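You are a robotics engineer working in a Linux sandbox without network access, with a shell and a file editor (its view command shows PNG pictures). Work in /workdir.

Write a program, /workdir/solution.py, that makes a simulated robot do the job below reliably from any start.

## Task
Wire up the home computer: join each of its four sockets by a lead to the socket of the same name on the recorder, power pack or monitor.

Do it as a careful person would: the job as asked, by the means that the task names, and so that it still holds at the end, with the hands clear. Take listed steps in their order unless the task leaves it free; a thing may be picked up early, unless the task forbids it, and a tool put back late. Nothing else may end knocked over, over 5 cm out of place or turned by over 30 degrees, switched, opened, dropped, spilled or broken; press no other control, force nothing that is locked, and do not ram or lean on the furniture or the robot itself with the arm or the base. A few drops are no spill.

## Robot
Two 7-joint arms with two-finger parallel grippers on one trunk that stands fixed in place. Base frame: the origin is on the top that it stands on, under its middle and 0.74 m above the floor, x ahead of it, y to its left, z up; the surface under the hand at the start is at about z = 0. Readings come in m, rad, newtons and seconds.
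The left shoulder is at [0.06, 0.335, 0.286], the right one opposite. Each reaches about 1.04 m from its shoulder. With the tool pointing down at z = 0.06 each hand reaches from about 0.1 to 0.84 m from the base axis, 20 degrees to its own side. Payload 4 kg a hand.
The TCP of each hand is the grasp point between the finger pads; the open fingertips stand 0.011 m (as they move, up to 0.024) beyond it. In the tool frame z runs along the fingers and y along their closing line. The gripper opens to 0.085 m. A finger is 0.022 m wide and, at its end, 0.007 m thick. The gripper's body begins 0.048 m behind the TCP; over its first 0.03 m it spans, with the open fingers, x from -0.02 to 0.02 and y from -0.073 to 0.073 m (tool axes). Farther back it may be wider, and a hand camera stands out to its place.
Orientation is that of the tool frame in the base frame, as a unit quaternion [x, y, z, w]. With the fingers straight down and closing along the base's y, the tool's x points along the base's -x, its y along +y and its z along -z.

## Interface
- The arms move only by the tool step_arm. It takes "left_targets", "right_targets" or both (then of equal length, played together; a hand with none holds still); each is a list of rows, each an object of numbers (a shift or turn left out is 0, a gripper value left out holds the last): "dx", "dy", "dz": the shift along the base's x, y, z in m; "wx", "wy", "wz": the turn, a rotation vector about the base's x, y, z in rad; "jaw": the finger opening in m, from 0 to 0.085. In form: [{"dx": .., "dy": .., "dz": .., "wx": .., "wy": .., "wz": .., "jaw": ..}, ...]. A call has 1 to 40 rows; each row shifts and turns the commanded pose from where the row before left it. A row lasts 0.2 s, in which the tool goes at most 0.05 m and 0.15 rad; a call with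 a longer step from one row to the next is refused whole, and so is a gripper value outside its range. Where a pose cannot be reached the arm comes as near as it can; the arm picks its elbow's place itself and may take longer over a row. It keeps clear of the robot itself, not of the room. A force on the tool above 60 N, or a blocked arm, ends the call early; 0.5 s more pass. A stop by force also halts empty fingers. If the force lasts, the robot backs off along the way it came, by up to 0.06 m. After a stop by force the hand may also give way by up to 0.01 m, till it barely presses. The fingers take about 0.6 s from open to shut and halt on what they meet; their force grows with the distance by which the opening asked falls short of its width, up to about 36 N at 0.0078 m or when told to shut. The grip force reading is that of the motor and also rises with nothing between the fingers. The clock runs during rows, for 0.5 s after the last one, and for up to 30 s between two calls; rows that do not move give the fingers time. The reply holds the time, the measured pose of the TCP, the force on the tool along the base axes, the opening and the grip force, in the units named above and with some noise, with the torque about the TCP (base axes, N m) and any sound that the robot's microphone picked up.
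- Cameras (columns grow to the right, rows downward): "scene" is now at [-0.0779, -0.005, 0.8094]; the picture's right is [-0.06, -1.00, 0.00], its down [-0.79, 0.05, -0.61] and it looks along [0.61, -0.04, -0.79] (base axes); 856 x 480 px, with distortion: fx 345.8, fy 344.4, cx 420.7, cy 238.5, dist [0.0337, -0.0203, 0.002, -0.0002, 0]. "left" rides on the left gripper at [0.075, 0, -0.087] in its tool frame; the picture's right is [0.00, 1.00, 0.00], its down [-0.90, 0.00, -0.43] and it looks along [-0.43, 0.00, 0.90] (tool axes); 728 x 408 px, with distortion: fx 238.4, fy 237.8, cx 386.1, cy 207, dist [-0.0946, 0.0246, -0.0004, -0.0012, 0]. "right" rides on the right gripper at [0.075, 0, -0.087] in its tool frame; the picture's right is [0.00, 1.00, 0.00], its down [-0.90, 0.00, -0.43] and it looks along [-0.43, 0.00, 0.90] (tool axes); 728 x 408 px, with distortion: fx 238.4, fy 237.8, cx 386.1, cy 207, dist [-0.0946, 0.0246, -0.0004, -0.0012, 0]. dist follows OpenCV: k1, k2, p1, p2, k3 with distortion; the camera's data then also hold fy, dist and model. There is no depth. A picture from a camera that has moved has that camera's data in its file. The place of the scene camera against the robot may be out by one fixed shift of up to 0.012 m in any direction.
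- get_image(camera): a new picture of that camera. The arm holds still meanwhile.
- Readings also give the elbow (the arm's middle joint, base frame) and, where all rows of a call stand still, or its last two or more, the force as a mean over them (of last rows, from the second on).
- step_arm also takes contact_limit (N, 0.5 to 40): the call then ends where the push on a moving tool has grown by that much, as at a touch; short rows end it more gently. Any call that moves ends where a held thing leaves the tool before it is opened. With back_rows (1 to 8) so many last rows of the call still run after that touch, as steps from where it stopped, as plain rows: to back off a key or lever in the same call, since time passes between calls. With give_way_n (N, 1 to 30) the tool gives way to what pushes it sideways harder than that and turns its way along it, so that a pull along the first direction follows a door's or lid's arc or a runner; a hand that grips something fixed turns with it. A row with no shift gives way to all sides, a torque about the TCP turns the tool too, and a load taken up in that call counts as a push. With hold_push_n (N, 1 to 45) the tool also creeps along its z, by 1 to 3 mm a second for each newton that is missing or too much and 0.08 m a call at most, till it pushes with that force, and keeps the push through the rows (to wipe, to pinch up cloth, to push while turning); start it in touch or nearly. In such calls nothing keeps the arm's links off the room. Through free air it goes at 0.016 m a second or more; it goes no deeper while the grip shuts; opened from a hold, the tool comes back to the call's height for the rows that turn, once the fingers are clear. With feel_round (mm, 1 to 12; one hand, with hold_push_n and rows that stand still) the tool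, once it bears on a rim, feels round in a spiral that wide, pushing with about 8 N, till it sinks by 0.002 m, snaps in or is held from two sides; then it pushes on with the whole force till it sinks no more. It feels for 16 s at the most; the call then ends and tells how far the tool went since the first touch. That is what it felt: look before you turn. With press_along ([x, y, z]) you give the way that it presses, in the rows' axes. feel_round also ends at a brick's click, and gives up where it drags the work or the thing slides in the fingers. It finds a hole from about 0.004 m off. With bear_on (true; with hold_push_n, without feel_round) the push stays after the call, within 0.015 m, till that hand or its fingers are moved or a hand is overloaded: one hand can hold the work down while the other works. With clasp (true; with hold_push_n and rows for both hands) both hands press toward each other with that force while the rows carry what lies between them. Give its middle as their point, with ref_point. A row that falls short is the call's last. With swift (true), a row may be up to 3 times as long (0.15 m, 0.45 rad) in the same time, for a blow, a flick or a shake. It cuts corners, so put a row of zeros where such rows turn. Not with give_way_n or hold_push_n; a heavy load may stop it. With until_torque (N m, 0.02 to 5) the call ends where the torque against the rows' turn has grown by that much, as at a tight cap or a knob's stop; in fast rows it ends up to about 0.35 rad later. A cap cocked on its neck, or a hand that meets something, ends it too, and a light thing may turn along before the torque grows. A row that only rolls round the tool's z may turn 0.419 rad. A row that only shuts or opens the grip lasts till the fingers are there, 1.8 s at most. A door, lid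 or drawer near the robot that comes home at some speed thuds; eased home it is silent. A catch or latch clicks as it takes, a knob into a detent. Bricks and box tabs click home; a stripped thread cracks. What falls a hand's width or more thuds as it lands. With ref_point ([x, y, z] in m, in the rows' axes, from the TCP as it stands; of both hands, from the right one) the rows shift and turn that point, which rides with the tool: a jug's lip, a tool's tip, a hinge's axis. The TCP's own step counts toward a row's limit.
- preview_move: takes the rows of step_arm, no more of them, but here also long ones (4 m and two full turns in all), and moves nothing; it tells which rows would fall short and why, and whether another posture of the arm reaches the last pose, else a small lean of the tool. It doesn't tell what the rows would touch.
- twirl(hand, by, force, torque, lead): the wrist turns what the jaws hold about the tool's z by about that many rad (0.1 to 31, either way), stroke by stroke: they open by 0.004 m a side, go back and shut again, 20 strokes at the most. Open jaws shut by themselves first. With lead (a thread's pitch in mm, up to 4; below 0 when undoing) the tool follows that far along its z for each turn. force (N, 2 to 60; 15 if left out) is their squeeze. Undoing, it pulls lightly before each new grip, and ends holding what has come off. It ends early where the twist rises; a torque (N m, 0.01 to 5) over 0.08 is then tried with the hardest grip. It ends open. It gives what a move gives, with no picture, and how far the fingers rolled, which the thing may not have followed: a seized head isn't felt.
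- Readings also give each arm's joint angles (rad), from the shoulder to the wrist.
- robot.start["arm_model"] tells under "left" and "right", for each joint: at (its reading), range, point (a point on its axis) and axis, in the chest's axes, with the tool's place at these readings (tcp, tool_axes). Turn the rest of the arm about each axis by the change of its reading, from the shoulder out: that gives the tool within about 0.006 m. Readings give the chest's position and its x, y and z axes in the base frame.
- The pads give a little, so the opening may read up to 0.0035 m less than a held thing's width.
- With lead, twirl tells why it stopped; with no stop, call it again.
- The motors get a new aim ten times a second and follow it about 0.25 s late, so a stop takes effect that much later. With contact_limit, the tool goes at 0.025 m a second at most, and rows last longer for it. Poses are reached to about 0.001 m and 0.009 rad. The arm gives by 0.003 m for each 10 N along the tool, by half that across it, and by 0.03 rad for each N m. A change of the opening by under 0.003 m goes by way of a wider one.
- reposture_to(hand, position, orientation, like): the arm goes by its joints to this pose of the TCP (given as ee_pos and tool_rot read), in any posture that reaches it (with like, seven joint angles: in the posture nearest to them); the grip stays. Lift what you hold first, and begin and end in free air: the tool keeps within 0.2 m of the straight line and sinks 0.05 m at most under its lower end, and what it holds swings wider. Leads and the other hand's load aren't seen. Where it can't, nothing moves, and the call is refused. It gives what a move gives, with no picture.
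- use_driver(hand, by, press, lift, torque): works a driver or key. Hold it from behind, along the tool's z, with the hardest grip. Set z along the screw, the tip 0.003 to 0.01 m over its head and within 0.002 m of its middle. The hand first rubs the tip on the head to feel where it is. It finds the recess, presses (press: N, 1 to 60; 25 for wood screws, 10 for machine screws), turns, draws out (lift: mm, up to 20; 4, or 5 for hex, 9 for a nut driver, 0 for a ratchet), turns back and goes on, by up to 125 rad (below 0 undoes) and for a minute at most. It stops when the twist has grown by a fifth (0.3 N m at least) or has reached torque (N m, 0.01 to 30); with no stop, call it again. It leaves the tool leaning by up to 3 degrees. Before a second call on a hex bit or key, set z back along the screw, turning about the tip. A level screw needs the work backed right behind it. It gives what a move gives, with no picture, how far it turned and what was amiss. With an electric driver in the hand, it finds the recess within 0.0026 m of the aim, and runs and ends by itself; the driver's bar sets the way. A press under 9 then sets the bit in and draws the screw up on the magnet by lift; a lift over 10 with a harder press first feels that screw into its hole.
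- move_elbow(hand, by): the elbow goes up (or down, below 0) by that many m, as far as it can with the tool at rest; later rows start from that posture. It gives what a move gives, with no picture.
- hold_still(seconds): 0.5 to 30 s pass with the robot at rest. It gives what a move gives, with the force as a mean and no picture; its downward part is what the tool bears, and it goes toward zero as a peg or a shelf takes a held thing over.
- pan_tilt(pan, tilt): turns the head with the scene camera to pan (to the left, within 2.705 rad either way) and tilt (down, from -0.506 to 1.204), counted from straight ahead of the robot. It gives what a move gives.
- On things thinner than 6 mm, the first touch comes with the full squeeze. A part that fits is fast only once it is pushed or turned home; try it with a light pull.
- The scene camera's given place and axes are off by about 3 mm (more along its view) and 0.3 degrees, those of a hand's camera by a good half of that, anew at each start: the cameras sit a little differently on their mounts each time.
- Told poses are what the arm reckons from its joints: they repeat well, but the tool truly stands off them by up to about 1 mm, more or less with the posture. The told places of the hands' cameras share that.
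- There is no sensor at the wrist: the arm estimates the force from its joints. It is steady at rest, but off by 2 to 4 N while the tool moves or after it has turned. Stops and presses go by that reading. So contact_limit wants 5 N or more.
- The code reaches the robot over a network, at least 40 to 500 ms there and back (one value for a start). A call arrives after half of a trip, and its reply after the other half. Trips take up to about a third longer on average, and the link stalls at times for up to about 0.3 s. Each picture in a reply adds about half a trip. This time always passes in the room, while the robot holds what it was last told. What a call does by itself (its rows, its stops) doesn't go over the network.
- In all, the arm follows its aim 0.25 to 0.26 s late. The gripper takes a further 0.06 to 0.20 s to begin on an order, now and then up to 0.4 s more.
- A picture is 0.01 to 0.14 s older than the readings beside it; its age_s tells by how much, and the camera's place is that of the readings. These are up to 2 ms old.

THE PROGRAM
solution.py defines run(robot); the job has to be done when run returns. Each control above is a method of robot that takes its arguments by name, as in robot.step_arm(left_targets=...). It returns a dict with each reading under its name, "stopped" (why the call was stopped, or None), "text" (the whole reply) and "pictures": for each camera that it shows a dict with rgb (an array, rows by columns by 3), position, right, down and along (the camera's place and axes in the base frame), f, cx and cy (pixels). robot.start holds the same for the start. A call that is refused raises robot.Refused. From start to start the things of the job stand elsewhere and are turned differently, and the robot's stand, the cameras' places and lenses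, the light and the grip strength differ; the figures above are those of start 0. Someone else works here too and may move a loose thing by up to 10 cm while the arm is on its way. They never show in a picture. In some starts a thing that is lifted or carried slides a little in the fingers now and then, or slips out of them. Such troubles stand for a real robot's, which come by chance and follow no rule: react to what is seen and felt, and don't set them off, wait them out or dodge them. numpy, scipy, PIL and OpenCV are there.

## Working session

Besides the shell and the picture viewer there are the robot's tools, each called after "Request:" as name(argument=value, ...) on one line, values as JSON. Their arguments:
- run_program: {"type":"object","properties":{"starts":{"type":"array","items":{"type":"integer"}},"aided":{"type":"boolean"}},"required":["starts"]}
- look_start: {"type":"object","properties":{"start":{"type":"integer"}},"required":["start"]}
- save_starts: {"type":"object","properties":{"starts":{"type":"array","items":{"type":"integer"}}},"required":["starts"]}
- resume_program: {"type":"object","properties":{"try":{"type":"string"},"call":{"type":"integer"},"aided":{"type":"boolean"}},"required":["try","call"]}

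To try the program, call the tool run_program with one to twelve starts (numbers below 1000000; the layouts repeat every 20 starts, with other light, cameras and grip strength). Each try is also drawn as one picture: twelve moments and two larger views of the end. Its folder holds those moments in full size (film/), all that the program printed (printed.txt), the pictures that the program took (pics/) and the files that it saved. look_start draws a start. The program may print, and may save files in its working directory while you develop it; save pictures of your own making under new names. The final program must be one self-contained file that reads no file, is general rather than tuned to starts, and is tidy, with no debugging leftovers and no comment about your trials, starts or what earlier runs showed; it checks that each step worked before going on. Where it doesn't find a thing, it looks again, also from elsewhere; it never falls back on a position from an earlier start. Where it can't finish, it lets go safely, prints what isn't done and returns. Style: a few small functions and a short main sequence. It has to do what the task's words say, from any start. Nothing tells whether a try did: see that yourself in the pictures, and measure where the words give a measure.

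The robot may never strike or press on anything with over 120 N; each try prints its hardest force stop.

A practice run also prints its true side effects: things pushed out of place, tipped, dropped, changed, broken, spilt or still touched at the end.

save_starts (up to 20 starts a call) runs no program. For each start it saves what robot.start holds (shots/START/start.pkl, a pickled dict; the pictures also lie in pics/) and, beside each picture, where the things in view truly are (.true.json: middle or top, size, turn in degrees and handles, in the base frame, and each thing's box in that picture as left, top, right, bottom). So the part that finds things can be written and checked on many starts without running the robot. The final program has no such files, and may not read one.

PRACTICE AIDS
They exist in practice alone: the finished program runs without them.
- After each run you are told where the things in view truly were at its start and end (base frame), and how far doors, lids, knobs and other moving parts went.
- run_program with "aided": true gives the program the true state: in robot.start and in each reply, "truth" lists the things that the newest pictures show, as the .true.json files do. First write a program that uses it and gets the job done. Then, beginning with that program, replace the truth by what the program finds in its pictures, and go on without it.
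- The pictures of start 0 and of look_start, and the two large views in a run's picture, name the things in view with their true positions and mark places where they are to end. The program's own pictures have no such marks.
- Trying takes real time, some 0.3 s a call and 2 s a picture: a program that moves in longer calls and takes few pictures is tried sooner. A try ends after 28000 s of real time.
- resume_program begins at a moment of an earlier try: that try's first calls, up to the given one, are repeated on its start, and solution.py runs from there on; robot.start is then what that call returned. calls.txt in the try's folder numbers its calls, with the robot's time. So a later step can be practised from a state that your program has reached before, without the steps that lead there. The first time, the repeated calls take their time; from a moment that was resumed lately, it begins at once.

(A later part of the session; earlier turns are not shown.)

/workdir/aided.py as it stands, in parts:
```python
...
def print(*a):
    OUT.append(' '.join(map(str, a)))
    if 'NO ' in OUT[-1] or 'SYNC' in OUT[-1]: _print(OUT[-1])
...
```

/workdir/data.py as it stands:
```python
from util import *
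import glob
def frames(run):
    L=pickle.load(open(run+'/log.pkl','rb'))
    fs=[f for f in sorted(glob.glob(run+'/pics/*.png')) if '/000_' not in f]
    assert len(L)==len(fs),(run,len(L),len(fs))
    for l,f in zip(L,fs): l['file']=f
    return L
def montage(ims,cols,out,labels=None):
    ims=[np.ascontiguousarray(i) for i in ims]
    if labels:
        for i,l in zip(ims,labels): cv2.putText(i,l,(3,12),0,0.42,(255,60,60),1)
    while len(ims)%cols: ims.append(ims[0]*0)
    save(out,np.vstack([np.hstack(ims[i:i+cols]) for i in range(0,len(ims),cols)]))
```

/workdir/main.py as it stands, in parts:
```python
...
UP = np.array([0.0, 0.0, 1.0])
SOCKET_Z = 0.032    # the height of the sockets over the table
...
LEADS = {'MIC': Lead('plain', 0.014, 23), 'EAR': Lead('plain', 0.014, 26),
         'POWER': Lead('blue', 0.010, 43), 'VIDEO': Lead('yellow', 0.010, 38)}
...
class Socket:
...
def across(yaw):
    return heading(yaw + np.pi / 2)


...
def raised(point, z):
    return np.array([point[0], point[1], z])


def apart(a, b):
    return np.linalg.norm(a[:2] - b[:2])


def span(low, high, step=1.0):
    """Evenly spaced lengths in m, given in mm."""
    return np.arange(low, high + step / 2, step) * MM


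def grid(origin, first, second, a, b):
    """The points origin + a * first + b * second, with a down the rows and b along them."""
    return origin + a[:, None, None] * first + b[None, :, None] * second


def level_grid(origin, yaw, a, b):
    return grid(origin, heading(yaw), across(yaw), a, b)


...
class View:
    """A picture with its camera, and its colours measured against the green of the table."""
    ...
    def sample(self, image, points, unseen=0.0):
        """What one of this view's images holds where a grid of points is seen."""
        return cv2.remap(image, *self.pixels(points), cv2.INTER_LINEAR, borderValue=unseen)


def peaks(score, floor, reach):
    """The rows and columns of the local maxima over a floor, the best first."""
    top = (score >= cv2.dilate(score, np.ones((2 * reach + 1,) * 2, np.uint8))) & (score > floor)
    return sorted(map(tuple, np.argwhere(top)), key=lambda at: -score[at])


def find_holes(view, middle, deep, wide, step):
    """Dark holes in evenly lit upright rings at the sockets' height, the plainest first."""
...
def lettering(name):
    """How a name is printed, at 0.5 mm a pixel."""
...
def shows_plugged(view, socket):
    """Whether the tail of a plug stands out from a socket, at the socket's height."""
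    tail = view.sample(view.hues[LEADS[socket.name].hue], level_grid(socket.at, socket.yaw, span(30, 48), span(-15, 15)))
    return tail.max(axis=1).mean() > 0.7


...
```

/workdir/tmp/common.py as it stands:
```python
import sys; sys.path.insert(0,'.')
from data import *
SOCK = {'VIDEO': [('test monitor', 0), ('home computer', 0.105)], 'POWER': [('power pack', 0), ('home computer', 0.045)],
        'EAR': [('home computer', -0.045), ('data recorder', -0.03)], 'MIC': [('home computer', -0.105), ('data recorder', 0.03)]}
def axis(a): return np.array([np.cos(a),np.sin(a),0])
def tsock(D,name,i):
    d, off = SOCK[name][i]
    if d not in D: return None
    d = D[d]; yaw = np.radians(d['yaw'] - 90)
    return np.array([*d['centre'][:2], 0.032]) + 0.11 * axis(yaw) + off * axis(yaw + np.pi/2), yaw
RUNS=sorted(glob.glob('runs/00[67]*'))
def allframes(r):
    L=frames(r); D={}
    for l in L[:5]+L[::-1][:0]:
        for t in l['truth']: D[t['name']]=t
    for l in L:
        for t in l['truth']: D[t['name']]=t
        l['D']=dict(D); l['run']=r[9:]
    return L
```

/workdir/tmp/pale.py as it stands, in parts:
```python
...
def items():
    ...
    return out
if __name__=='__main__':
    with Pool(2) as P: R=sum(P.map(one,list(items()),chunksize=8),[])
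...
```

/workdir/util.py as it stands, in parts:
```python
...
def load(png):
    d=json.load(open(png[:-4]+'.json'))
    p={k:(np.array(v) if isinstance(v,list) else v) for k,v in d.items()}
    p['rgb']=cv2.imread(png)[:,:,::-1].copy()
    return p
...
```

View /workdir/runs/012_start8/film.png

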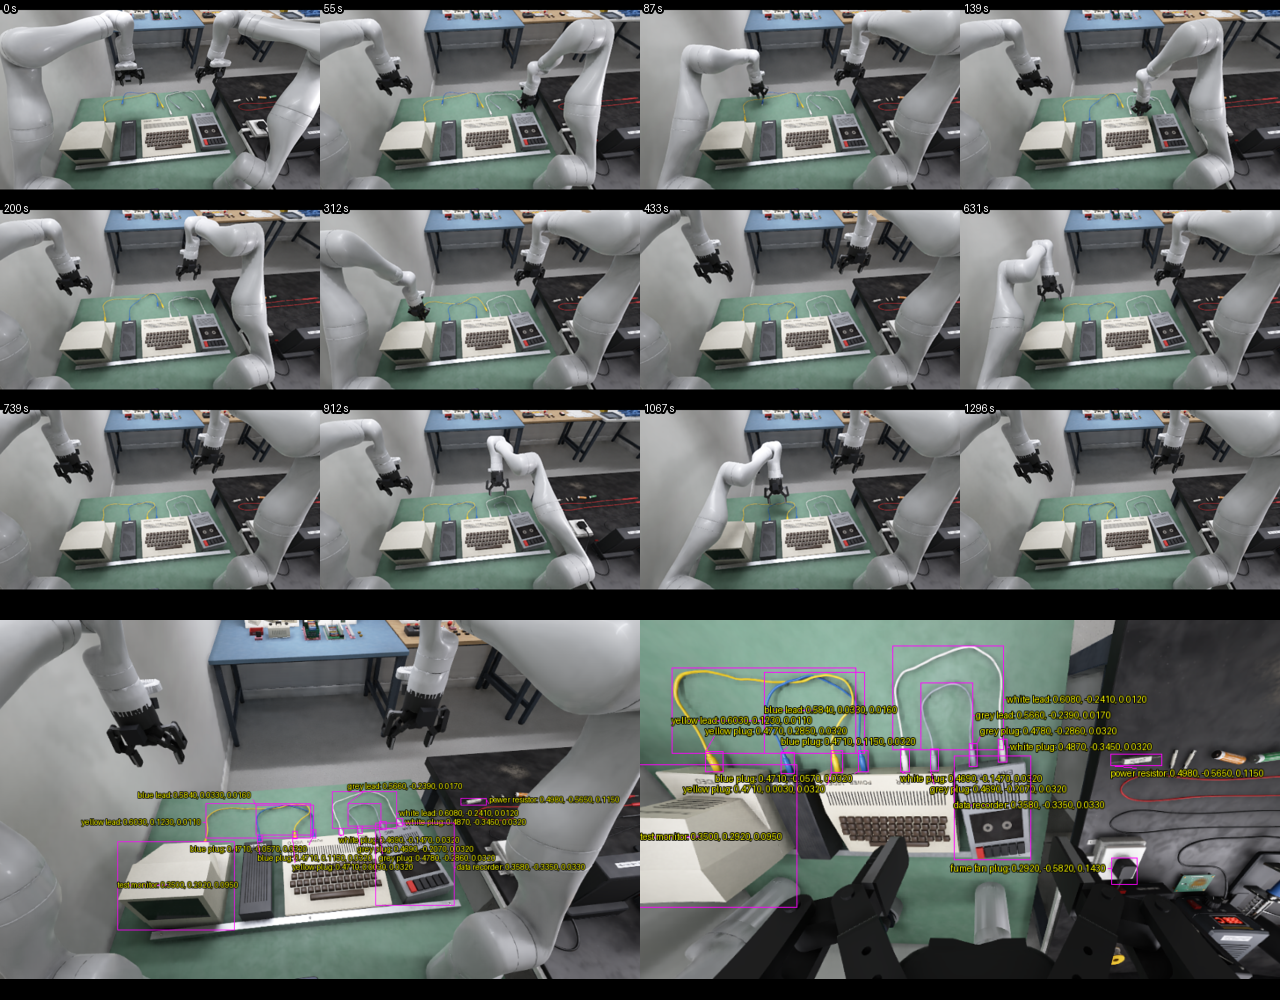

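```bash
cd /workdir && n=$(grep -n "free_spot" runs/012_start8/out.txt | head -1 | cut -d: -f1); sed -n "$((n-14)),$((n+16))p" runs/012_start8/out.txt | cut -c1-190; python3 - <<'E'
from data import *
L=frames('runs/012_start8'); last=None
for l in L:
    for t in l['truth']:
        if t['name']=='data recorder' and (t['centre'],t['yaw'])!=last: last=(t['centre'],t['yaw']); print(l['n'],l['tag'],l['file'],last)
E
```

```text
178 picture left work/loose_plugs 
## loose_plugs [Plug(MIC [ 0.6305 -0.332 ] yaw=60 fit=0.81 crowd=0.080 pale=0.125), Plug(VIDEO [ 0.5555 -0.128 ] yaw=10 fit=0.77 crowd=0.104), Plug(VIDEO [0.514  0.2815] yaw=10 fit=0.78 crow
## next_job [Plug(MIC [ 0.6305 -0.332 ] yaw=60 fit=0.81 crowd=0.080 pale=0.125), Socket(MIC [ 0.463 -0.316] 0.0 open)]
179 l park/travel            t=237.5 at=[0.4998 0.3301 0.2816] cmd=[-115.4  271.    61.2] short=[ 0.2 -0.1 -1.6] F=[-0.9, 3.0, -1.0] w=0.0852   
180 r inspect/travel         t=239.3 at=[ 0.5228 -0.3161  0.1006] cmd=[ -94.4  -55.  -120.2] short=[ 0.2  0.1 -0.6] F=[-0.8, 2.4, -0.1] w=0.0852   
181 picture right work/inspect 
## inspect Socket(MIC [ 0.454 -0.316] 0.5 open)
182 r hover/travel           t=242.3 at=[ 0.6313 -0.3311  0.0856] cmd=[108.2 -15.  -14.6] short=[-0.3 -0.   0.4] F=[0.6, 3.4, 0.5] w=0.0504   
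183 picture right work/hover 
## hover Plug(MIC [ 0.6305 -0.336 ] yaw=60 fit=0.83 crowd=0.084 pale=0.139)
184 r grip/travel            t=243.7 at=[ 0.6302 -0.3348  0.0762] cmd=[-0.3 -4.  -9.6] short=[ 0.8 -0.3 -0.2] F=[-0.2, 4.4, 0.3] w=0.0224   
185 r grip/travel            t=245.9 at=[ 0.6315 -0.3351  0.0274] cmd=[  0.8  -0.3 -50.2] short=[-0.5 -0.  -1.4] F=[-0.9, 2.6, 3.0] w=0.0224   
186 r grip/set_jaw           t=246.9 at=[ 0.6326 -0.3357  0.0278] cmd=[0 0 0] short=[-1.1  0.6 -0.4] F=[0.3, 3.3, 1.7] w=0.012   
## grip True
## free_spot [ 0.6305 -0.31    0.006 ]
187 r lay_aside/travel       t=249.1 at=[ 0.6304 -0.309   0.0274] cmd=[-1.2 26.1 -0.8] short=[ 1.  -0.6 -0.4] F=[-1.0, 2.9, 2.8] w=0.012   
188 r let_go/set_jaw         t=250.2 at=[ 0.6303 -0.3091  0.0246] cmd=[0 0 0] short=[0.1 0.1 2.8] F=[0.4, 2.8, -0.6] w=0.022   
189 r let_go/shift           t=251.8 at=[ 0.6294 -0.3088  0.085 ] cmd=[ 0.  -0.2 60. ] short=[ 0.9 -0.5 -0.4] F=[0.7, 2.2, -1.6] w=0.022   
190 r loose_plugs/travel     t=253.6 at=[ 0.6138 -0.2613  0.22  ] cmd=[-16.4  47.8 135. ] short=[-0.8  0.3 -0. ] F=[0.8, 2.4, -1.1] w=0.0852   
191 picture right work/loose_plugs 
192 l loose_plugs/travel     t=256.6 at=[0.6156 0.0599 0.2194] cmd=[ 115.2 -270.6  -61.6] short=[-0.4  0.  -0.2] F=[0.7, 3.9, 1.4] w=0.0852   
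193 picture left work/loose_plugs 
## loose_plugs [Plug(MIC [ 0.626 -0.312] yaw=50 fit=0.76 crowd=0.001 pale=0.123), Plug(VIDEO [ 0.555 -0.128] yaw=10 fit=0.75 crowd=0.110), Plug(VIDEO [0.514  0.2815] yaw=10 fit=0.76 crowd=0.
## next_job [Plug(MIC [ 0.626 -0.312] yaw=50 fit=0.76 crowd=0.001 pale=0.123), Socket(MIC [ 0.454 -0.316] 0.5 open)]
194 l park/travel            t=259.7 at=[0.4995 0.3304 0.2804] cmd=[-115.6  270.1   60.6] short=[ 0.5 -0.4 -0.4] F=[-1.9, 1.7, 1.6] w=0.0852   
195 r inspect/travel         t=261.5 at=[ 0.5133 -0.3152  0.1006] cmd=[ -99.8  -54.2 -120. ] short=[ 0.8 -0.1 -0.3] F=[-0.6, 3.3, 0.3] w=0.0852   
196 picture right work/inspect 
## inspect Socket(MIC [ 0.463 -0.287] 8.0 open)
197 r hover/travel           t=264.3 at=[ 0.6273 -0.311   0.0856] cmd=[113.3   4.  -14.6] short=[-0.7 -0.2  0.4] F=[-0.2, 2.7, -1.7] w=0.0504   
198 picture right work/hover 
## hover Plug(MIC [ 0.626 -0.315] yaw=50 fit=0.88 crowd=0.000 pale=0.134)
6 survey runs/012_start8/pics/008_left.png ([0.358, -0.349, 0.033], 91.0)
48 plug_in/inspect runs/012_start8/pics/059_right.png ([0.347, -0.347, 0.033], 90.0)
191 work/loose_plugs runs/012_start8/pics/223_right.png ([0.362, -0.333, 0.033], 98.0)
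221 plug_in/inspect runs/012_start8/pics/255_right.png ([0.358, -0.335, 0.033], 98.0)
```

```bash
cd /workdir && cat > tmp/lab.py <<'E'
import sys; sys.path.insert(0,'/workdir'); sys.path.insert(0,'/workdir/tmp')
from common import *
import main as M, time
from main import *
from multiprocessing import Pool
def sockets_true(l):
    out=[]
    for n in SOCK:
        for i in (0,1):
            s=tsock(l['D'],n,i)
            if s is not None: out.append((n,SOCK[n][i][0],s[0],s[1]))
    return out
def one(l):
    v=View(load(l['file'])); out=[]
    for n,dev,at,yaw in sockets_true(l):
        if abs(at[1]-v.eye[1])>0.03: continue
        holes=find_holes(v,at,8,6,0.5)
        if not holes: continue
        seen=v.sample(v.light,grid(holes[0],-UP,across(yaw),span(-30,-3,0.5),span(-30,30,0.5)))
        r=np.abs(cv2.matchTemplate(seen,lettering(n),cv2.TM_CCOEFF_NORMED)); i,j=np.unravel_index(r.argmax(),r.shape)
        out.append((n,dev,r.max(),30-(i+11.5)*0.5,(j+48.5)*0.5-30))
    return out
if __name__=='__main__':
    L=[l for r in sorted(glob.glob('runs/009*')+glob.glob('runs/012*')) for l in allframes(r) if l['tag']=='work/inspect' and l['n']<300]
    with Pool(2) as P: R=sum(P.map(one,L),[])
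    for k in sorted({r[:2] for r in R}):
        a=np.array([r[2:] for r in R if r[:2]==k]); print(k,len(a),np.percentile(a,[0,50,100],axis=0).T.round(2).tolist())
E
python3 tmp/lab.py; python3 - <<'E'
from data import *
L=frames('runs/012_start8')
S=[l for l in L if l['tag']=='survey'][4:8]+[l for l in L if l['tag']=='inspect'][:2]
montage([load(l['file'])['rgb'] for l in S],2,'tmp/a.png',[f"{l['n']} {l['tag']}" for l in S])
E
```

```text
('EAR', 'data recorder') 14 [[0.89, 0.91, 0.95], [15.75, 15.75, 16.25], [-0.25, 0.25, 0.25]]
('EAR', 'home computer') 13 [[0.87, 0.9, 0.94], [15.75, 15.75, 16.25], [0.25, 0.25, 0.25]]
('MIC', 'data recorder') 14 [[0.86, 0.89, 0.92], [15.75, 16.25, 16.75], [0.25, 0.25, 0.75]]
('MIC', 'home computer') 18 [[0.87, 0.91, 0.93], [15.75, 16.25, 17.25], [0.25, 0.25, 0.75]]
('POWER', 'home computer') 12 [[0.83, 0.85, 0.88], [15.75, 16.0, 16.75], [-0.25, -0.25, 0.25]]
('POWER', 'power pack') 13 [[0.85, 0.89, 0.91], [15.75, 15.75, 16.25], [-0.25, -0.25, 0.25]]
('VIDEO', 'home computer') 15 [[0.88, 0.91, 0.94], [15.75, 16.25, 16.75], [-0.75, -0.25, -0.25]]
('VIDEO', 'test monitor') 14 [[0.85, 0.91, 0.93], [15.75, 16.25, 16.75], [-0.75, -0.5, -0.25]]
```

View /workdir/tmp/a.png

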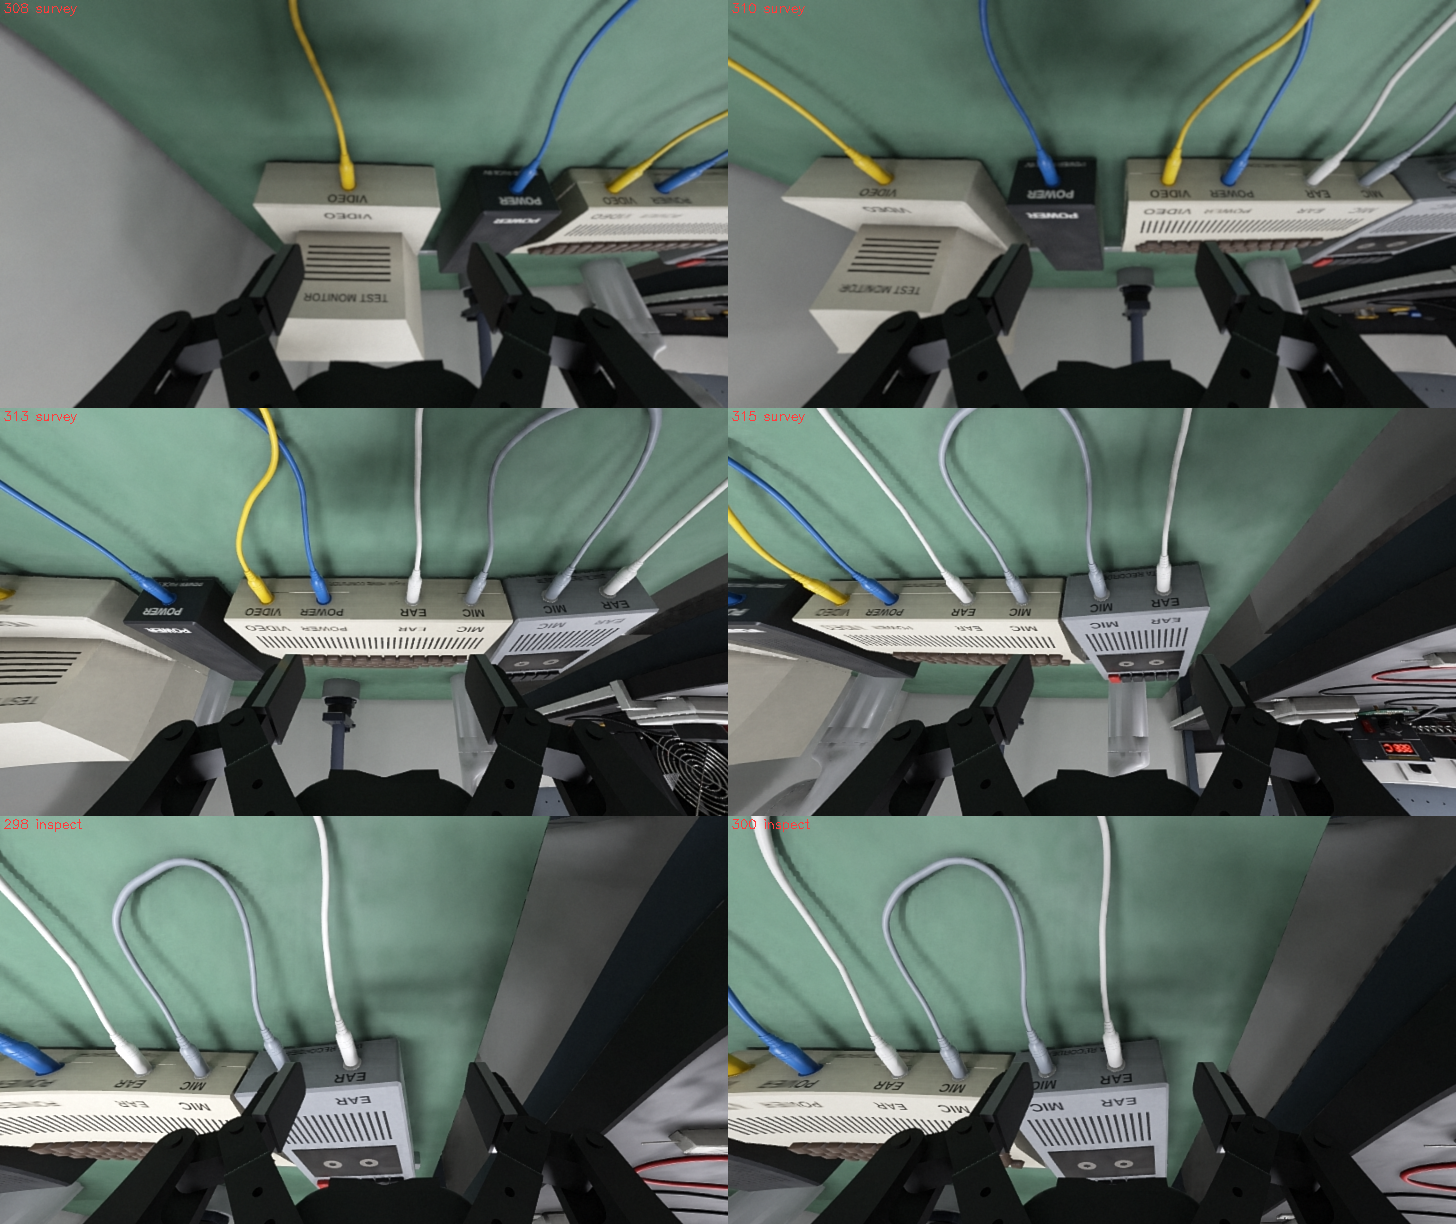

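```bash
cd /workdir && cat > tmp/lab2.py <<'E'
import sys; sys.path.insert(0,'/workdir'); sys.path.insert(0,'/workdir/tmp')
from common import *
from lab import sockets_true
import main as M, time
from main import *
from multiprocessing import Pool
def lettering1(name):
    ink, width = np.zeros((60, 300), np.uint8), LEADS[name].print_width
    cv2.putText(ink, name, (5, 50), cv2.FONT_HERSHEY_SIMPLEX, 2, 255, 6)
    x, y, w, h = cv2.boundingRect(ink)
    ink = cv2.resize(np.float32(ink[y:y + h, x:x + w]), (2 * width, 18), interpolation=cv2.INTER_AREA)
    return cv2.GaussianBlur(np.pad(ink, ((4, 4), (49 - width, 49 - width))), (0, 0), 2).reshape(13,2,49,2).mean(axis=(1,3))
def find_names(view, middle, deep, wide, yaw):
    places = level_grid(raised(middle, SOCKET_Z), yaw, span(-deep, deep), span(-wide - 24, wide + 24))
    strips = view.sample(view.light, np.concatenate(places[:, None] + span(10, 22)[::-1, None, None] * UP))
    for name in LEADS:
        fits = np.abs(cv2.matchTemplate(strips, lettering1(name), cv2.TM_CCOEFF_NORMED))[::13]
        for row, column in peaks(np.ascontiguousarray(fits), 0.55, 8):
            yield float(fits[row, column]), Socket(name, places[row, column + 24], yaw)
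def one(l):
    v=View(load(l['file'])); t=time.time()
    if l['tag']=='survey': mid,deep,wide=np.array([0.43,v.eye[1],0]),130,180
    else: mid,deep,wide=np.array([v.eye[0]-0.15,v.eye[1],0]),60,60
    H=sorted([h for yaw in np.radians([-20,-10,0,10,20]) for h in find_names(v,mid,deep,wide,yaw)],key=lambda h:-h[0]); K=[]
    for f,s in H:
        if all(apart(s.at,o.at)>0.012 for _,o in K): K.append((f,s))
    T=sockets_true(l); out=[]; used=set()
    for f,s in K:
        hole=bool(find_holes(v,s.at,5,3,1.0)); tail=bool(shows_plugged(v,s))
        m=[k for k in T if k[0]==s.name and apart(k[2],s.at)<0.011]
        top=[k for k in T if k[0]==s.name and abs(k[2][1]-s.at[1])<0.05 and s.at[0]<k[2][0]]
        fill=bool(m) and any('plug' in p['name'] and p['centre'][2]>0.025 and apart(np.array(p['centre']),m[0][2])<0.025 for p in l['truth'])
        if m: used.add(m[0][:2])
        out.append(dict(run=l['run'],n=l['n'],tag=l['tag'],name=s.name,fit=f,hole=hole,tail=tail,kind=('filled' if fill else 'open') if m else 'top' if top else 'false',at=s.at,off=s.at[1]-v.eye[1],err=(s.at-m[0][2])[:2] if m else None,dyaw=np.degrees(s.yaw-m[0][3]) if m else 0,dt=time.time()-t))
    for k in T:
        if k[:2] not in used and abs(k[2][1]-v.eye[1])<(0.16 if l['tag']=='survey' else 0.035): out.append(dict(run=l['run'],n=l['n'],tag=l['tag'],name=k[0],kind='miss',off=k[2][1]-v.eye[1],fit=0,hole=0,tail=0,at=k[2]))
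    return out
if __name__=='__main__':
    L=[l for r in sorted(glob.glob('runs/00[89]*')+glob.glob('runs/012*')) for l in allframes(r) if ('inspect' in l['tag'] or l['tag']=='survey') and l['n']<345]
    print(len(L))
    with Pool(2) as P: R=sum(P.map(one,L),[])
    pickle.dump(R,open('tmp/lab2.pkl','wb'))
E
time OMP_NUM_THREADS=1 python3 tmp/lab2.py; cat > tmp/lab3.py <<'E'
import pickle,numpy as np,collections
np.set_printoptions(precision=3,suppress=True)
R=pickle.load(open('tmp/lab2.pkl','rb'))
for sv in (True,False):
    print('survey' if sv else 'inspect')
    G=collections.defaultdict(list)
    for r in R:
        if (r['tag']=='survey')==sv and (r['kind'] not in('open','filled') or abs(r['off'])<(0.16 if sv else 0.035)): G[r['kind'],'hole' if r['hole'] else 'tail' if r['tail'] else 'none'].append(r)
    for k in sorted(G):
        print(' ',k,len(G[k]),np.percentile([r['fit'] for r in G[k]],[0,5,50,95,100]), np.percentile([r['err'] for r in G[k]],[0,50,100],axis=0).T.tolist().__repr__()[:0] if k[0] in('open','filled') else '')
        if k[0] in('false','top') and k[1]!='none': print('     ',[(r['run'],r['n'],r['name'],round(r['fit'],2),r['at'][:2].round(3).tolist()) for r in sorted(G[k],key=lambda r:-r['fit'])[:4]])
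        if k[0]=='miss' or k in(('open','none'),('open','tail'),('filled','none'),('filled','hole')): print('     ',[(r['run'],r['n'],r['name'],round(r['off'],3)) for r in G[k][:10]])
    print(np.percentile([r['err'] for k in G if k[0] in('open','filled') for r in G[k]],[0,5,50,95,100],axis=0).T*1000, np.median([r['dt'] for k in G if k[0]=='open' for r in G[k]]))
E
python3 tmp/lab3.py
```

```text
430
survey
  ('false', 'hole') 21 [0.555 0.555 0.61  0.699 0.7  ] 
      [('start1', 201, 'MIC', 0.7, [0.41, -0.108]), ('start5', 8, 'MIC', 0.7, [0.359, -0.142]), ('start1', 13, 'MIC', 0.69, [0.412, -0.107]), ('start11', 11, 'MIC', 0.68, [0.407, -0.32])]
  ('false', 'none') 1685 [0.55  0.553 0.58  0.657 0.729] 
  ('false', 'tail') 913 [0.55  0.554 0.594 0.681 0.792] 
      [('start8', 317, 'MIC', 0.79, [0.292, -0.356]), ('start8', 339, 'MIC', 0.78, [0.291, -0.356]), ('start8', 337, 'MIC', 0.74, [0.3, -0.362]), ('start8', 315, 'MIC', 0.73, [0.299, -0.363])]
  ('filled', 'tail') 99 [0.866 0.872 0.909 0.936 0.955] 
  ('miss', 'none') 1 [0. 0. 0. 0. 0.] 
      [('start5', 11, 'VIDEO', np.float64(0.123))]
  ('open', 'hole') 217 [0.598 0.866 0.924 0.946 0.955] 
  ('open', 'none') 2 [0.552 0.553 0.565 0.577 0.578] 
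      [('start7', 6, 'POWER', np.float64(-0.144)), ('start7', 8, 'POWER', np.float64(0.056))]
  ('top', 'hole') 3 [0.552 0.552 0.553 0.583 0.587] 
      [('start8', 337, 'EAR', 0.59, [0.333, -0.383]), ('start8', 317, 'EAR', 0.55, [0.329, -0.379]), ('start8', 341, 'MIC', 0.55, [0.311, -0.237])]
  ('top', 'none') 156 [0.55  0.552 0.573 0.615 0.639] 
  ('top', 'tail') 467 [0.55  0.557 0.625 0.721 0.776] 
      [('start3', 11, 'MIC', 0.78, [0.418, -0.214]), ('start14', 13, 'MIC', 0.76, [0.38, -0.277]), ('start3', 13, 'MIC', 0.76, [0.419, -0.201]), ('start8', 317, 'MIC', 0.76, [0.286, -0.31])]
[[-6.933 -5.942  1.     4.763  6.067]
 [-5.561 -2.2    0.667  3.18   4.984]] 1.1426310539245605
inspect
  ('false', 'hole') 8 [0.555 0.556 0.571 0.626 0.643] 
      [('start6', 288, 'MIC', 0.64, [0.385, -0.26]), ('start7', 206, 'POWER', 0.59, [0.44, 0.02]), ('start5', 322, 'POWER', 0.57, [0.337, 0.023]), ('start7', 283, 'POWER', 0.57, [0.431, 0.021])]
  ('false', 'none') 1619 [0.55  0.553 0.587 0.685 0.763] 
  ('false', 'tail') 522 [0.551 0.555 0.599 0.672 0.728] 
      [('start2', 274, 'MIC', 0.73, [0.449, -0.243]), ('start11', 290, 'MIC', 0.73, [0.443, -0.248]), ('start9', 279, 'MIC', 0.72, [0.447, -0.251]), ('start11', 112, 'MIC', 0.72, [0.443, -0.248])]
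  ('filled', 'tail') 209 [0.772 0.818 0.871 0.905 0.938] 
  ('miss', 'none') 2 [0. 0. 0. 0. 0.] 
      [('start3', 108, 'MIC', np.float64(0.035)), ('start3', 270, 'MIC', np.float64(0.035))]
  ('open', 'hole') 122 [0.804 0.834 0.888 0.924 0.949] 
  ('open', 'none') 2 [0.572 0.572 0.577 0.582 0.582] 
      [('start4', 86, 'POWER', np.float64(-0.006)), ('start7', 83, 'POWER', np.float64(-0.007))]
  ('top', 'none') 59 [0.55  0.551 0.574 0.694 0.747] 
  ('top', 'tail') 314 [0.551 0.557 0.669 0.749 0.771] 
      [('start14', 20, 'MIC', 0.77, [0.387, -0.28]), ('start1', 269, 'EAR', 0.76, [0.377, -0.105]), ('start14', 271, 'MIC', 0.76, [0.37, -0.284]), ('start14', 54, 'MIC', 0.76, [0.369, -0.283])]
[[-10.     -4.      0.451   4.1     5.375]
 [ -4.2    -2.644   0.202   2.3     3.9  ]] 0.18165409564971924
real	2m0.379s
user	3m19.411s
sys	0m19.143s
```

```bash
cd /workdir && python3 - <<'E'
import pickle,numpy as np,collections
R=pickle.load(open('tmp/lab2.pkl','rb'))
for sv in (True,False):
    T=[r for r in R if (r['tag']=='survey')==sv and r['kind'] in('open','filled') and abs(r['off'])<(0.19 if sv else 0.035)]
    for r in sorted(T,key=lambda r:r['fit'])[:12]: print(sv,r['run'],r['n'],r['name'],r['kind'],round(r['fit'],2),round(r['off'],3),(r['err']*1000).round(0),round(r['dyaw']))
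# best per true socket over first sweep
B=collections.defaultdict(float)
for r in R:
    if r['tag']=='survey' and r['kind']=='open' and r['n']<20 and r['hole']: k=(r['run'],r['name'],round((r['at'][1]-r['err'][1]),2)); B[k]=max(B[k],r['fit'])
print(sorted((round(v,2),k) for k,v in B.items())[:6])
E
```

```text
True start7 6 POWER open 0.55 -0.144 [-7. -6.] 2
True start7 8 POWER open 0.58 0.056 [-7.  0.] 2
True start5 58 VIDEO open 0.6 0.121 [ 3. -3.] -1
True start8 322 POWER filled 0.67 -0.18 [4. 5.] 0
True start8 344 POWER filled 0.73 -0.18 [4. 4.] 0
True start3 11 MIC open 0.75 -0.18 [1. 5.] -8
True start3 6 POWER open 0.8 -0.132 [1. 3.] -3
True start3 8 POWER open 0.84 0.061 [0. 2.] -3
True start5 6 POWER open 0.84 -0.139 [0. 3.] 5
True start5 53 POWER open 0.84 -0.138 [-1.  2.] 5
True start7 6 POWER open 0.84 -0.134 [6. 4.] 2
True start2 8 POWER open 0.84 0.117 [1. 0.] -3
False start7 83 POWER open 0.57 -0.007 [-7. -3.] 2
False start4 86 POWER open 0.58 -0.006 [-10.  -4.] 0
False start7 199 POWER filled 0.77 0.002 [-4. -0.] 0
False start11 297 POWER filled 0.79 0.001 [ 3. -1.] 0
False start6 294 POWER filled 0.8 -0.001 [4. 3.] -1
False start3 172 POWER filled 0.8 0.001 [-0.  0.] 0
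False start6 119 POWER open 0.8 -0.001 [5. 1.] -1
False start5 124 POWER filled 0.8 0.013 [0. 2.] 5
False start6 47 EAR filled 0.81 -0.002 [4. 2.] 0
False start7 293 POWER filled 0.81 0.004 [-4.  1.] 0
False start11 253 POWER filled 0.81 0.0 [ 4. -2.] 0
False start6 286 EAR filled 0.81 -0.001 [3. 3.] 0
[(0.84, ('start3', 'POWER', np.float64(0.11))), (0.86, ('start5', 'MIC', np.float64(-0.32))), (0.87, ('start2', 'POWER', np.float64(0.17))), (0.87, ('start5', 'POWER', np.float64(0.11))), (0.87, ('start6', 'POWER', np.float64(0.12))), (0.88, ('start0', 'POWER', np.float64(0.15)))]
```

```bash
cd /workdir && n=$(grep -n "SETBACK" runs/012_start5/out.txt | head -1 | cut -d: -f1); sed -n "$((n-27)),$((n+7))p" runs/012_start5/out.txt | cut -c1-170; python3 - <<'E'
from data import *
L=frames('runs/012_start5')
S=[l for l in L if 'line_up' in l['tag']]
for l in S[:2]+S[-3:]:
    print(l['n'],load(l['file'])['position'],[(t['name'],t['centre'],t['yaw'],t['tilt']) for t in l['truth'] if 'plug' in t['name'] and t['centre'][2]>0.02 or 'recorder' in t['name']])
montage([cv2.resize(load(l['file'])['rgb'][130:330,286:486],None,fx=2,fy=2,interpolation=cv2.INTER_CUBIC) for l in S[:8]],4,'tmp/a.png',[f"{l['n']} {l['tag']}" for l in S])
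E
```

```text
 20 picture right work/inspect 
## inspect Socket(EAR [ 0.372 -0.384] 3.5 open)
 21 r hover/travel           t=50.0 at=[ 0.4767 -0.3956  0.0861] cmd=[ 44.3 -11.1 -13.6] short=[-0.2  0.1 -0.1] F=[-2.1, -1.3, 3.1] w=0.0504   
 22 picture right work/hover 
## hover Plug(EAR [ 0.4765 -0.3955] yaw=-2 fit=0.92 crowd=0.000 pale=0.221)
 23 r grip/travel            t=51.9 at=[ 0.4772 -0.3955  0.0756] cmd=[  0.8   0.1 -10.1] short=[ 0.3 -0.   0.4] F=[-3.3, -0.2, 4.0] w=0.0221   
 24 r grip/travel            t=54.4 at=[ 0.4779 -0.3949  0.0255] cmd=[  0.3  -0.  -49.6] short=[-0.4 -0.6  0.5] F=[-2.0, -0.7, 4.6] w=0.0224   
 25 r grip/set_jaw           t=55.8 at=[ 0.4777 -0.3953  0.0267] cmd=[0 0 0] short=[ 0.2  0.4 -1.2] F=[-1.3, -0.9, 5.3] w=0.012   
## grip True
 26 r carry/travel           t=57.9 at=[ 0.4777 -0.395   0.0941] cmd=[ 0.   0.  67.3] short=[ 0.  -0.3 -0.1] F=[-1.9, -1.0, 3.6] w=0.012   
 27 r carry/travel           t=59.5 at=[ 0.4242 -0.3813  0.0936] cmd=[-52.8  14.2  -0.1] short=[0.7 0.5 0.4] F=[-1.2, -0.1, 3.4] w=0.012   
 28 r carry/travel           t=61.4 at=[ 0.4257 -0.3805  0.0531] cmd=[  0.7   0.5 -40.9] short=[-0.8 -0.3 -0.4] F=[-2.1, -1.5, 3.7] w=0.012   
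 29 picture right plug_in/line_up 
## held_sideways -0.00010000000000003517
 30 r line_up/shift          t=63.5 at=[ 0.4086 -0.3813  0.0528] cmd=[-16.8  -0.9  -0.4] short=[ 0.3 -0.1 -0.1] F=[-1.6, -0.4, 4.3] w=0.012   
 31 r push_home/shift        t=64.8 at=[ 0.4065 -0.3823  0.0523] cmd=[-2.5 -0.2  0. ] short=[-0.4  0.8  0.5] F=[-2.0, -0.3, 3.9] w=0.012   
 32 r push_home/shift        t=66.0 at=[ 0.4039 -0.3822  0.0528] cmd=[-2.5 -0.2  0. ] short=[ 0.1 -0.3 -0.5] F=[-2.2, -0.6, 3.6] w=0.012   
 33 r push_home/shift        t=67.3 at=[ 0.4013 -0.3821  0.0523] cmd=[-2.5 -0.2  0. ] short=[ 0.1 -0.3  0.5] F=[-1.3, -0.1, 3.5] w=0.012   
 34 r push_home/shift        t=68.6 at=[ 0.3995 -0.3816  0.0526] cmd=[-2.5 -0.2  0. ] short=[-0.7 -0.7 -0.3] F=[0.3, 2.2, 3.0] w=0.012   
 35 r push_home/shift        t=69.8 at=[ 0.3982 -0.3818  0.0526] cmd=[-2.5 -0.2  0. ] short=[-1.2  0.   0. ] F=[1.8, 2.4, 2.3] w=0.012   
 36 r push_home/shift        t=71.1 at=[ 0.3956 -0.3819  0.0527] cmd=[-2.5 -0.2  0. ] short=[ 0.1 -0.1 -0.1] F=[1.3, 2.2, 2.4] w=0.012   
 37 r push_home/shift        t=72.3 at=[ 0.3948 -0.3821  0.0529] cmd=[-2.5 -0.2  0. ] short=[-1.7  0.  -0.2] F=[3.0, 2.6, 2.2] w=0.012   
 38 r push_home/shift        t=73.4 at=[ 0.3874 -0.3846  0.0531] cmd=[-10.3  -0.6   0. ] short=[-2.9  1.9 -0.2] F=[6.3, -1.4, -0.2] w=0.012   
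 39 r push_home/shift        t=74.7 at=[ 0.3852 -0.3845  0.0523] cmd=[6.4 0.4 0. ] short=[8.6 0.3 0.8] F=[-4.3, -1.6, 4.4] w=0.012   
 40 r push_home/shift        t=76.1 at=[ 0.3885 -0.3843  0.0521] cmd=[3.  0.2 0. ] short=[-0.3 -0.   0.2] F=[-4.9, -1.6, 5.5] w=0.012   
 41 r push_home/shift        t=77.1 at=[ 0.3884 -0.3843  0.0524] cmd=[-3.  -0.2  0. ] short=[-2.9 -0.2 -0.3] F=[-2.0, -1.6, 4.4] w=0.012   
 42 r push_home/shift        t=79.6 at=[ 0.4235 -0.381   0.0522] cmd=[34.9  2.1  0. ] short=[-0.2 -1.2  0.2] F=[-2.7, -1.2, 3.3] w=0.012   
SETBACK in push_home the plug has not gone home in the EAR socket
 43 r carry/travel           t=81.2 at=[ 0.423  -0.381   0.0941] cmd=[ 0.   0.  41.8] short=[ 0.5  0.  -0.1] F=[-0.8, -0.8, 4.1] w=0.012   
 44 r carry/travel           t=82.9 at=[ 0.4779 -0.3954  0.0938] cmd=[ 54.7 -14.3  -0.1] short=[-0.2  0.1  0.2] F=[-2.6, -0.1, 4.0] w=0.012   
 45 r carry/travel           t=85.1 at=[ 0.4775 -0.395   0.0296] cmd=[ -0.2   0.1 -65.1] short=[ 0.2 -0.3 -0.9] F=[-2.3, -1.7, 3.7] w=0.012   
 46 l straighten_up/shift    t=86.4 at=[0.4998 0.3304 0.3607] cmd=[ 0.   0.  79.1] short=[ 0.5  0.1 -0.6] F=[0.4, -2.0, 4.7] w=0.0853   
 47 l recover/straighten_up  t=87.7 at=[0.5002 0.3004 0.3598] cmd=[0 0 0] short=[-0.4 30.   0.9] F=[0.3, -1.9, 3.8] w=0.0853   [0.082, 0.307, 0.026, 1.319, -0.009, 1.515,
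 48 r let_go/set_jaw         t=89.1 at=[ 0.4776 -0.395   0.0297] cmd=[0 0 0] short=[ 0.1 -0.1  0. ] F=[-2.4, -1.4, 4.1] w=0.0224   
 49 r let_go/shift           t=90.8 at=[ 0.4775 -0.3959  0.0893] cmd=[-0.5 -0.6 60. ] short=[-0.4  0.3  0.4] F=[-0.8, -0.2, 3.7] w=0.0224   
29 [ 0.5013 -0.3766  0.1403] [('white plug', [0.423, -0.38, 0.032], 94.0, 90), ('data recorder', [0.26, -0.36, 0.033], 94.0, 0)]
76 [ 0.4908 -0.3218  0.1402] [('grey plug', [0.412, -0.325, 0.032], 93.0, 90), ('data recorder', [0.252, -0.36, 0.033], 92.0, 0)]
232 [ 0.4881 -0.3841  0.1391] [('white plug', [0.411, -0.385, 0.032], 92.0, 90), ('grey plug', [0.37, -0.208, 0.032], 91.0, 90), ('grey plug', [0.371, -0.326, 0.032], 93.0, 90), ('blue plug', [0.372, -0.058, 0.033], 90.0, 88), ('blue plug', [0.392, 0.109, 0.032], 85.0, 90), ('yellow plug', [0.38, 0.283, 0.032], 88.0, 90), ('data recorder', [0.247, -0.362, 0.033], 93.0, 0)]
263 [ 0.4852 -0.1496  0.1395] [('white plug', [0.408, -0.149, 0.032], 90.0, 90), ('white plug', [0.374, -0.387, 0.032], 92.0, 90), ('grey plug', [0.37, -0.208, 0.032], 91.0, 90), ('grey plug', [0.371, -0.327, 0.032], 92.0, 90), ('blue plug', [0.372, -0.058, 0.033], 90.0, 88), ('blue plug', [0.392, 0.109, 0.032], 85.0, 90), ('yellow plug', [0.38, 0.283, 0.032], 88.0, 90), ('data recorder', [0.247, -0.362, 0.033], 92.0, 0)]
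294 [0.4804 0.0019 0.1402] [('white plug', [0.371, -0.148, 0.032], 90.0, 90), ('white plug', [0.374, -0.387, 0.032], 92.0, 90), ('grey plug', [0.37, -0.208, 0.032], 91.0, 90), ('grey plug', [0.371, -0.327, 0.032], 92.0, 90), ('blue plug', [0.372, -0.058, 0.032], 90.0, 89), ('blue plug', [0.392, 0.109, 0.032], 85.0, 90), ('yellow plug', [0.404, 0.002, 0.032], 91.0, 89), ('yellow plug', [0.38, 0.283, 0.032], 88.0, 90), ('data recorder', [0.247, -0.362, 0.033], 92.0, 0)]
```

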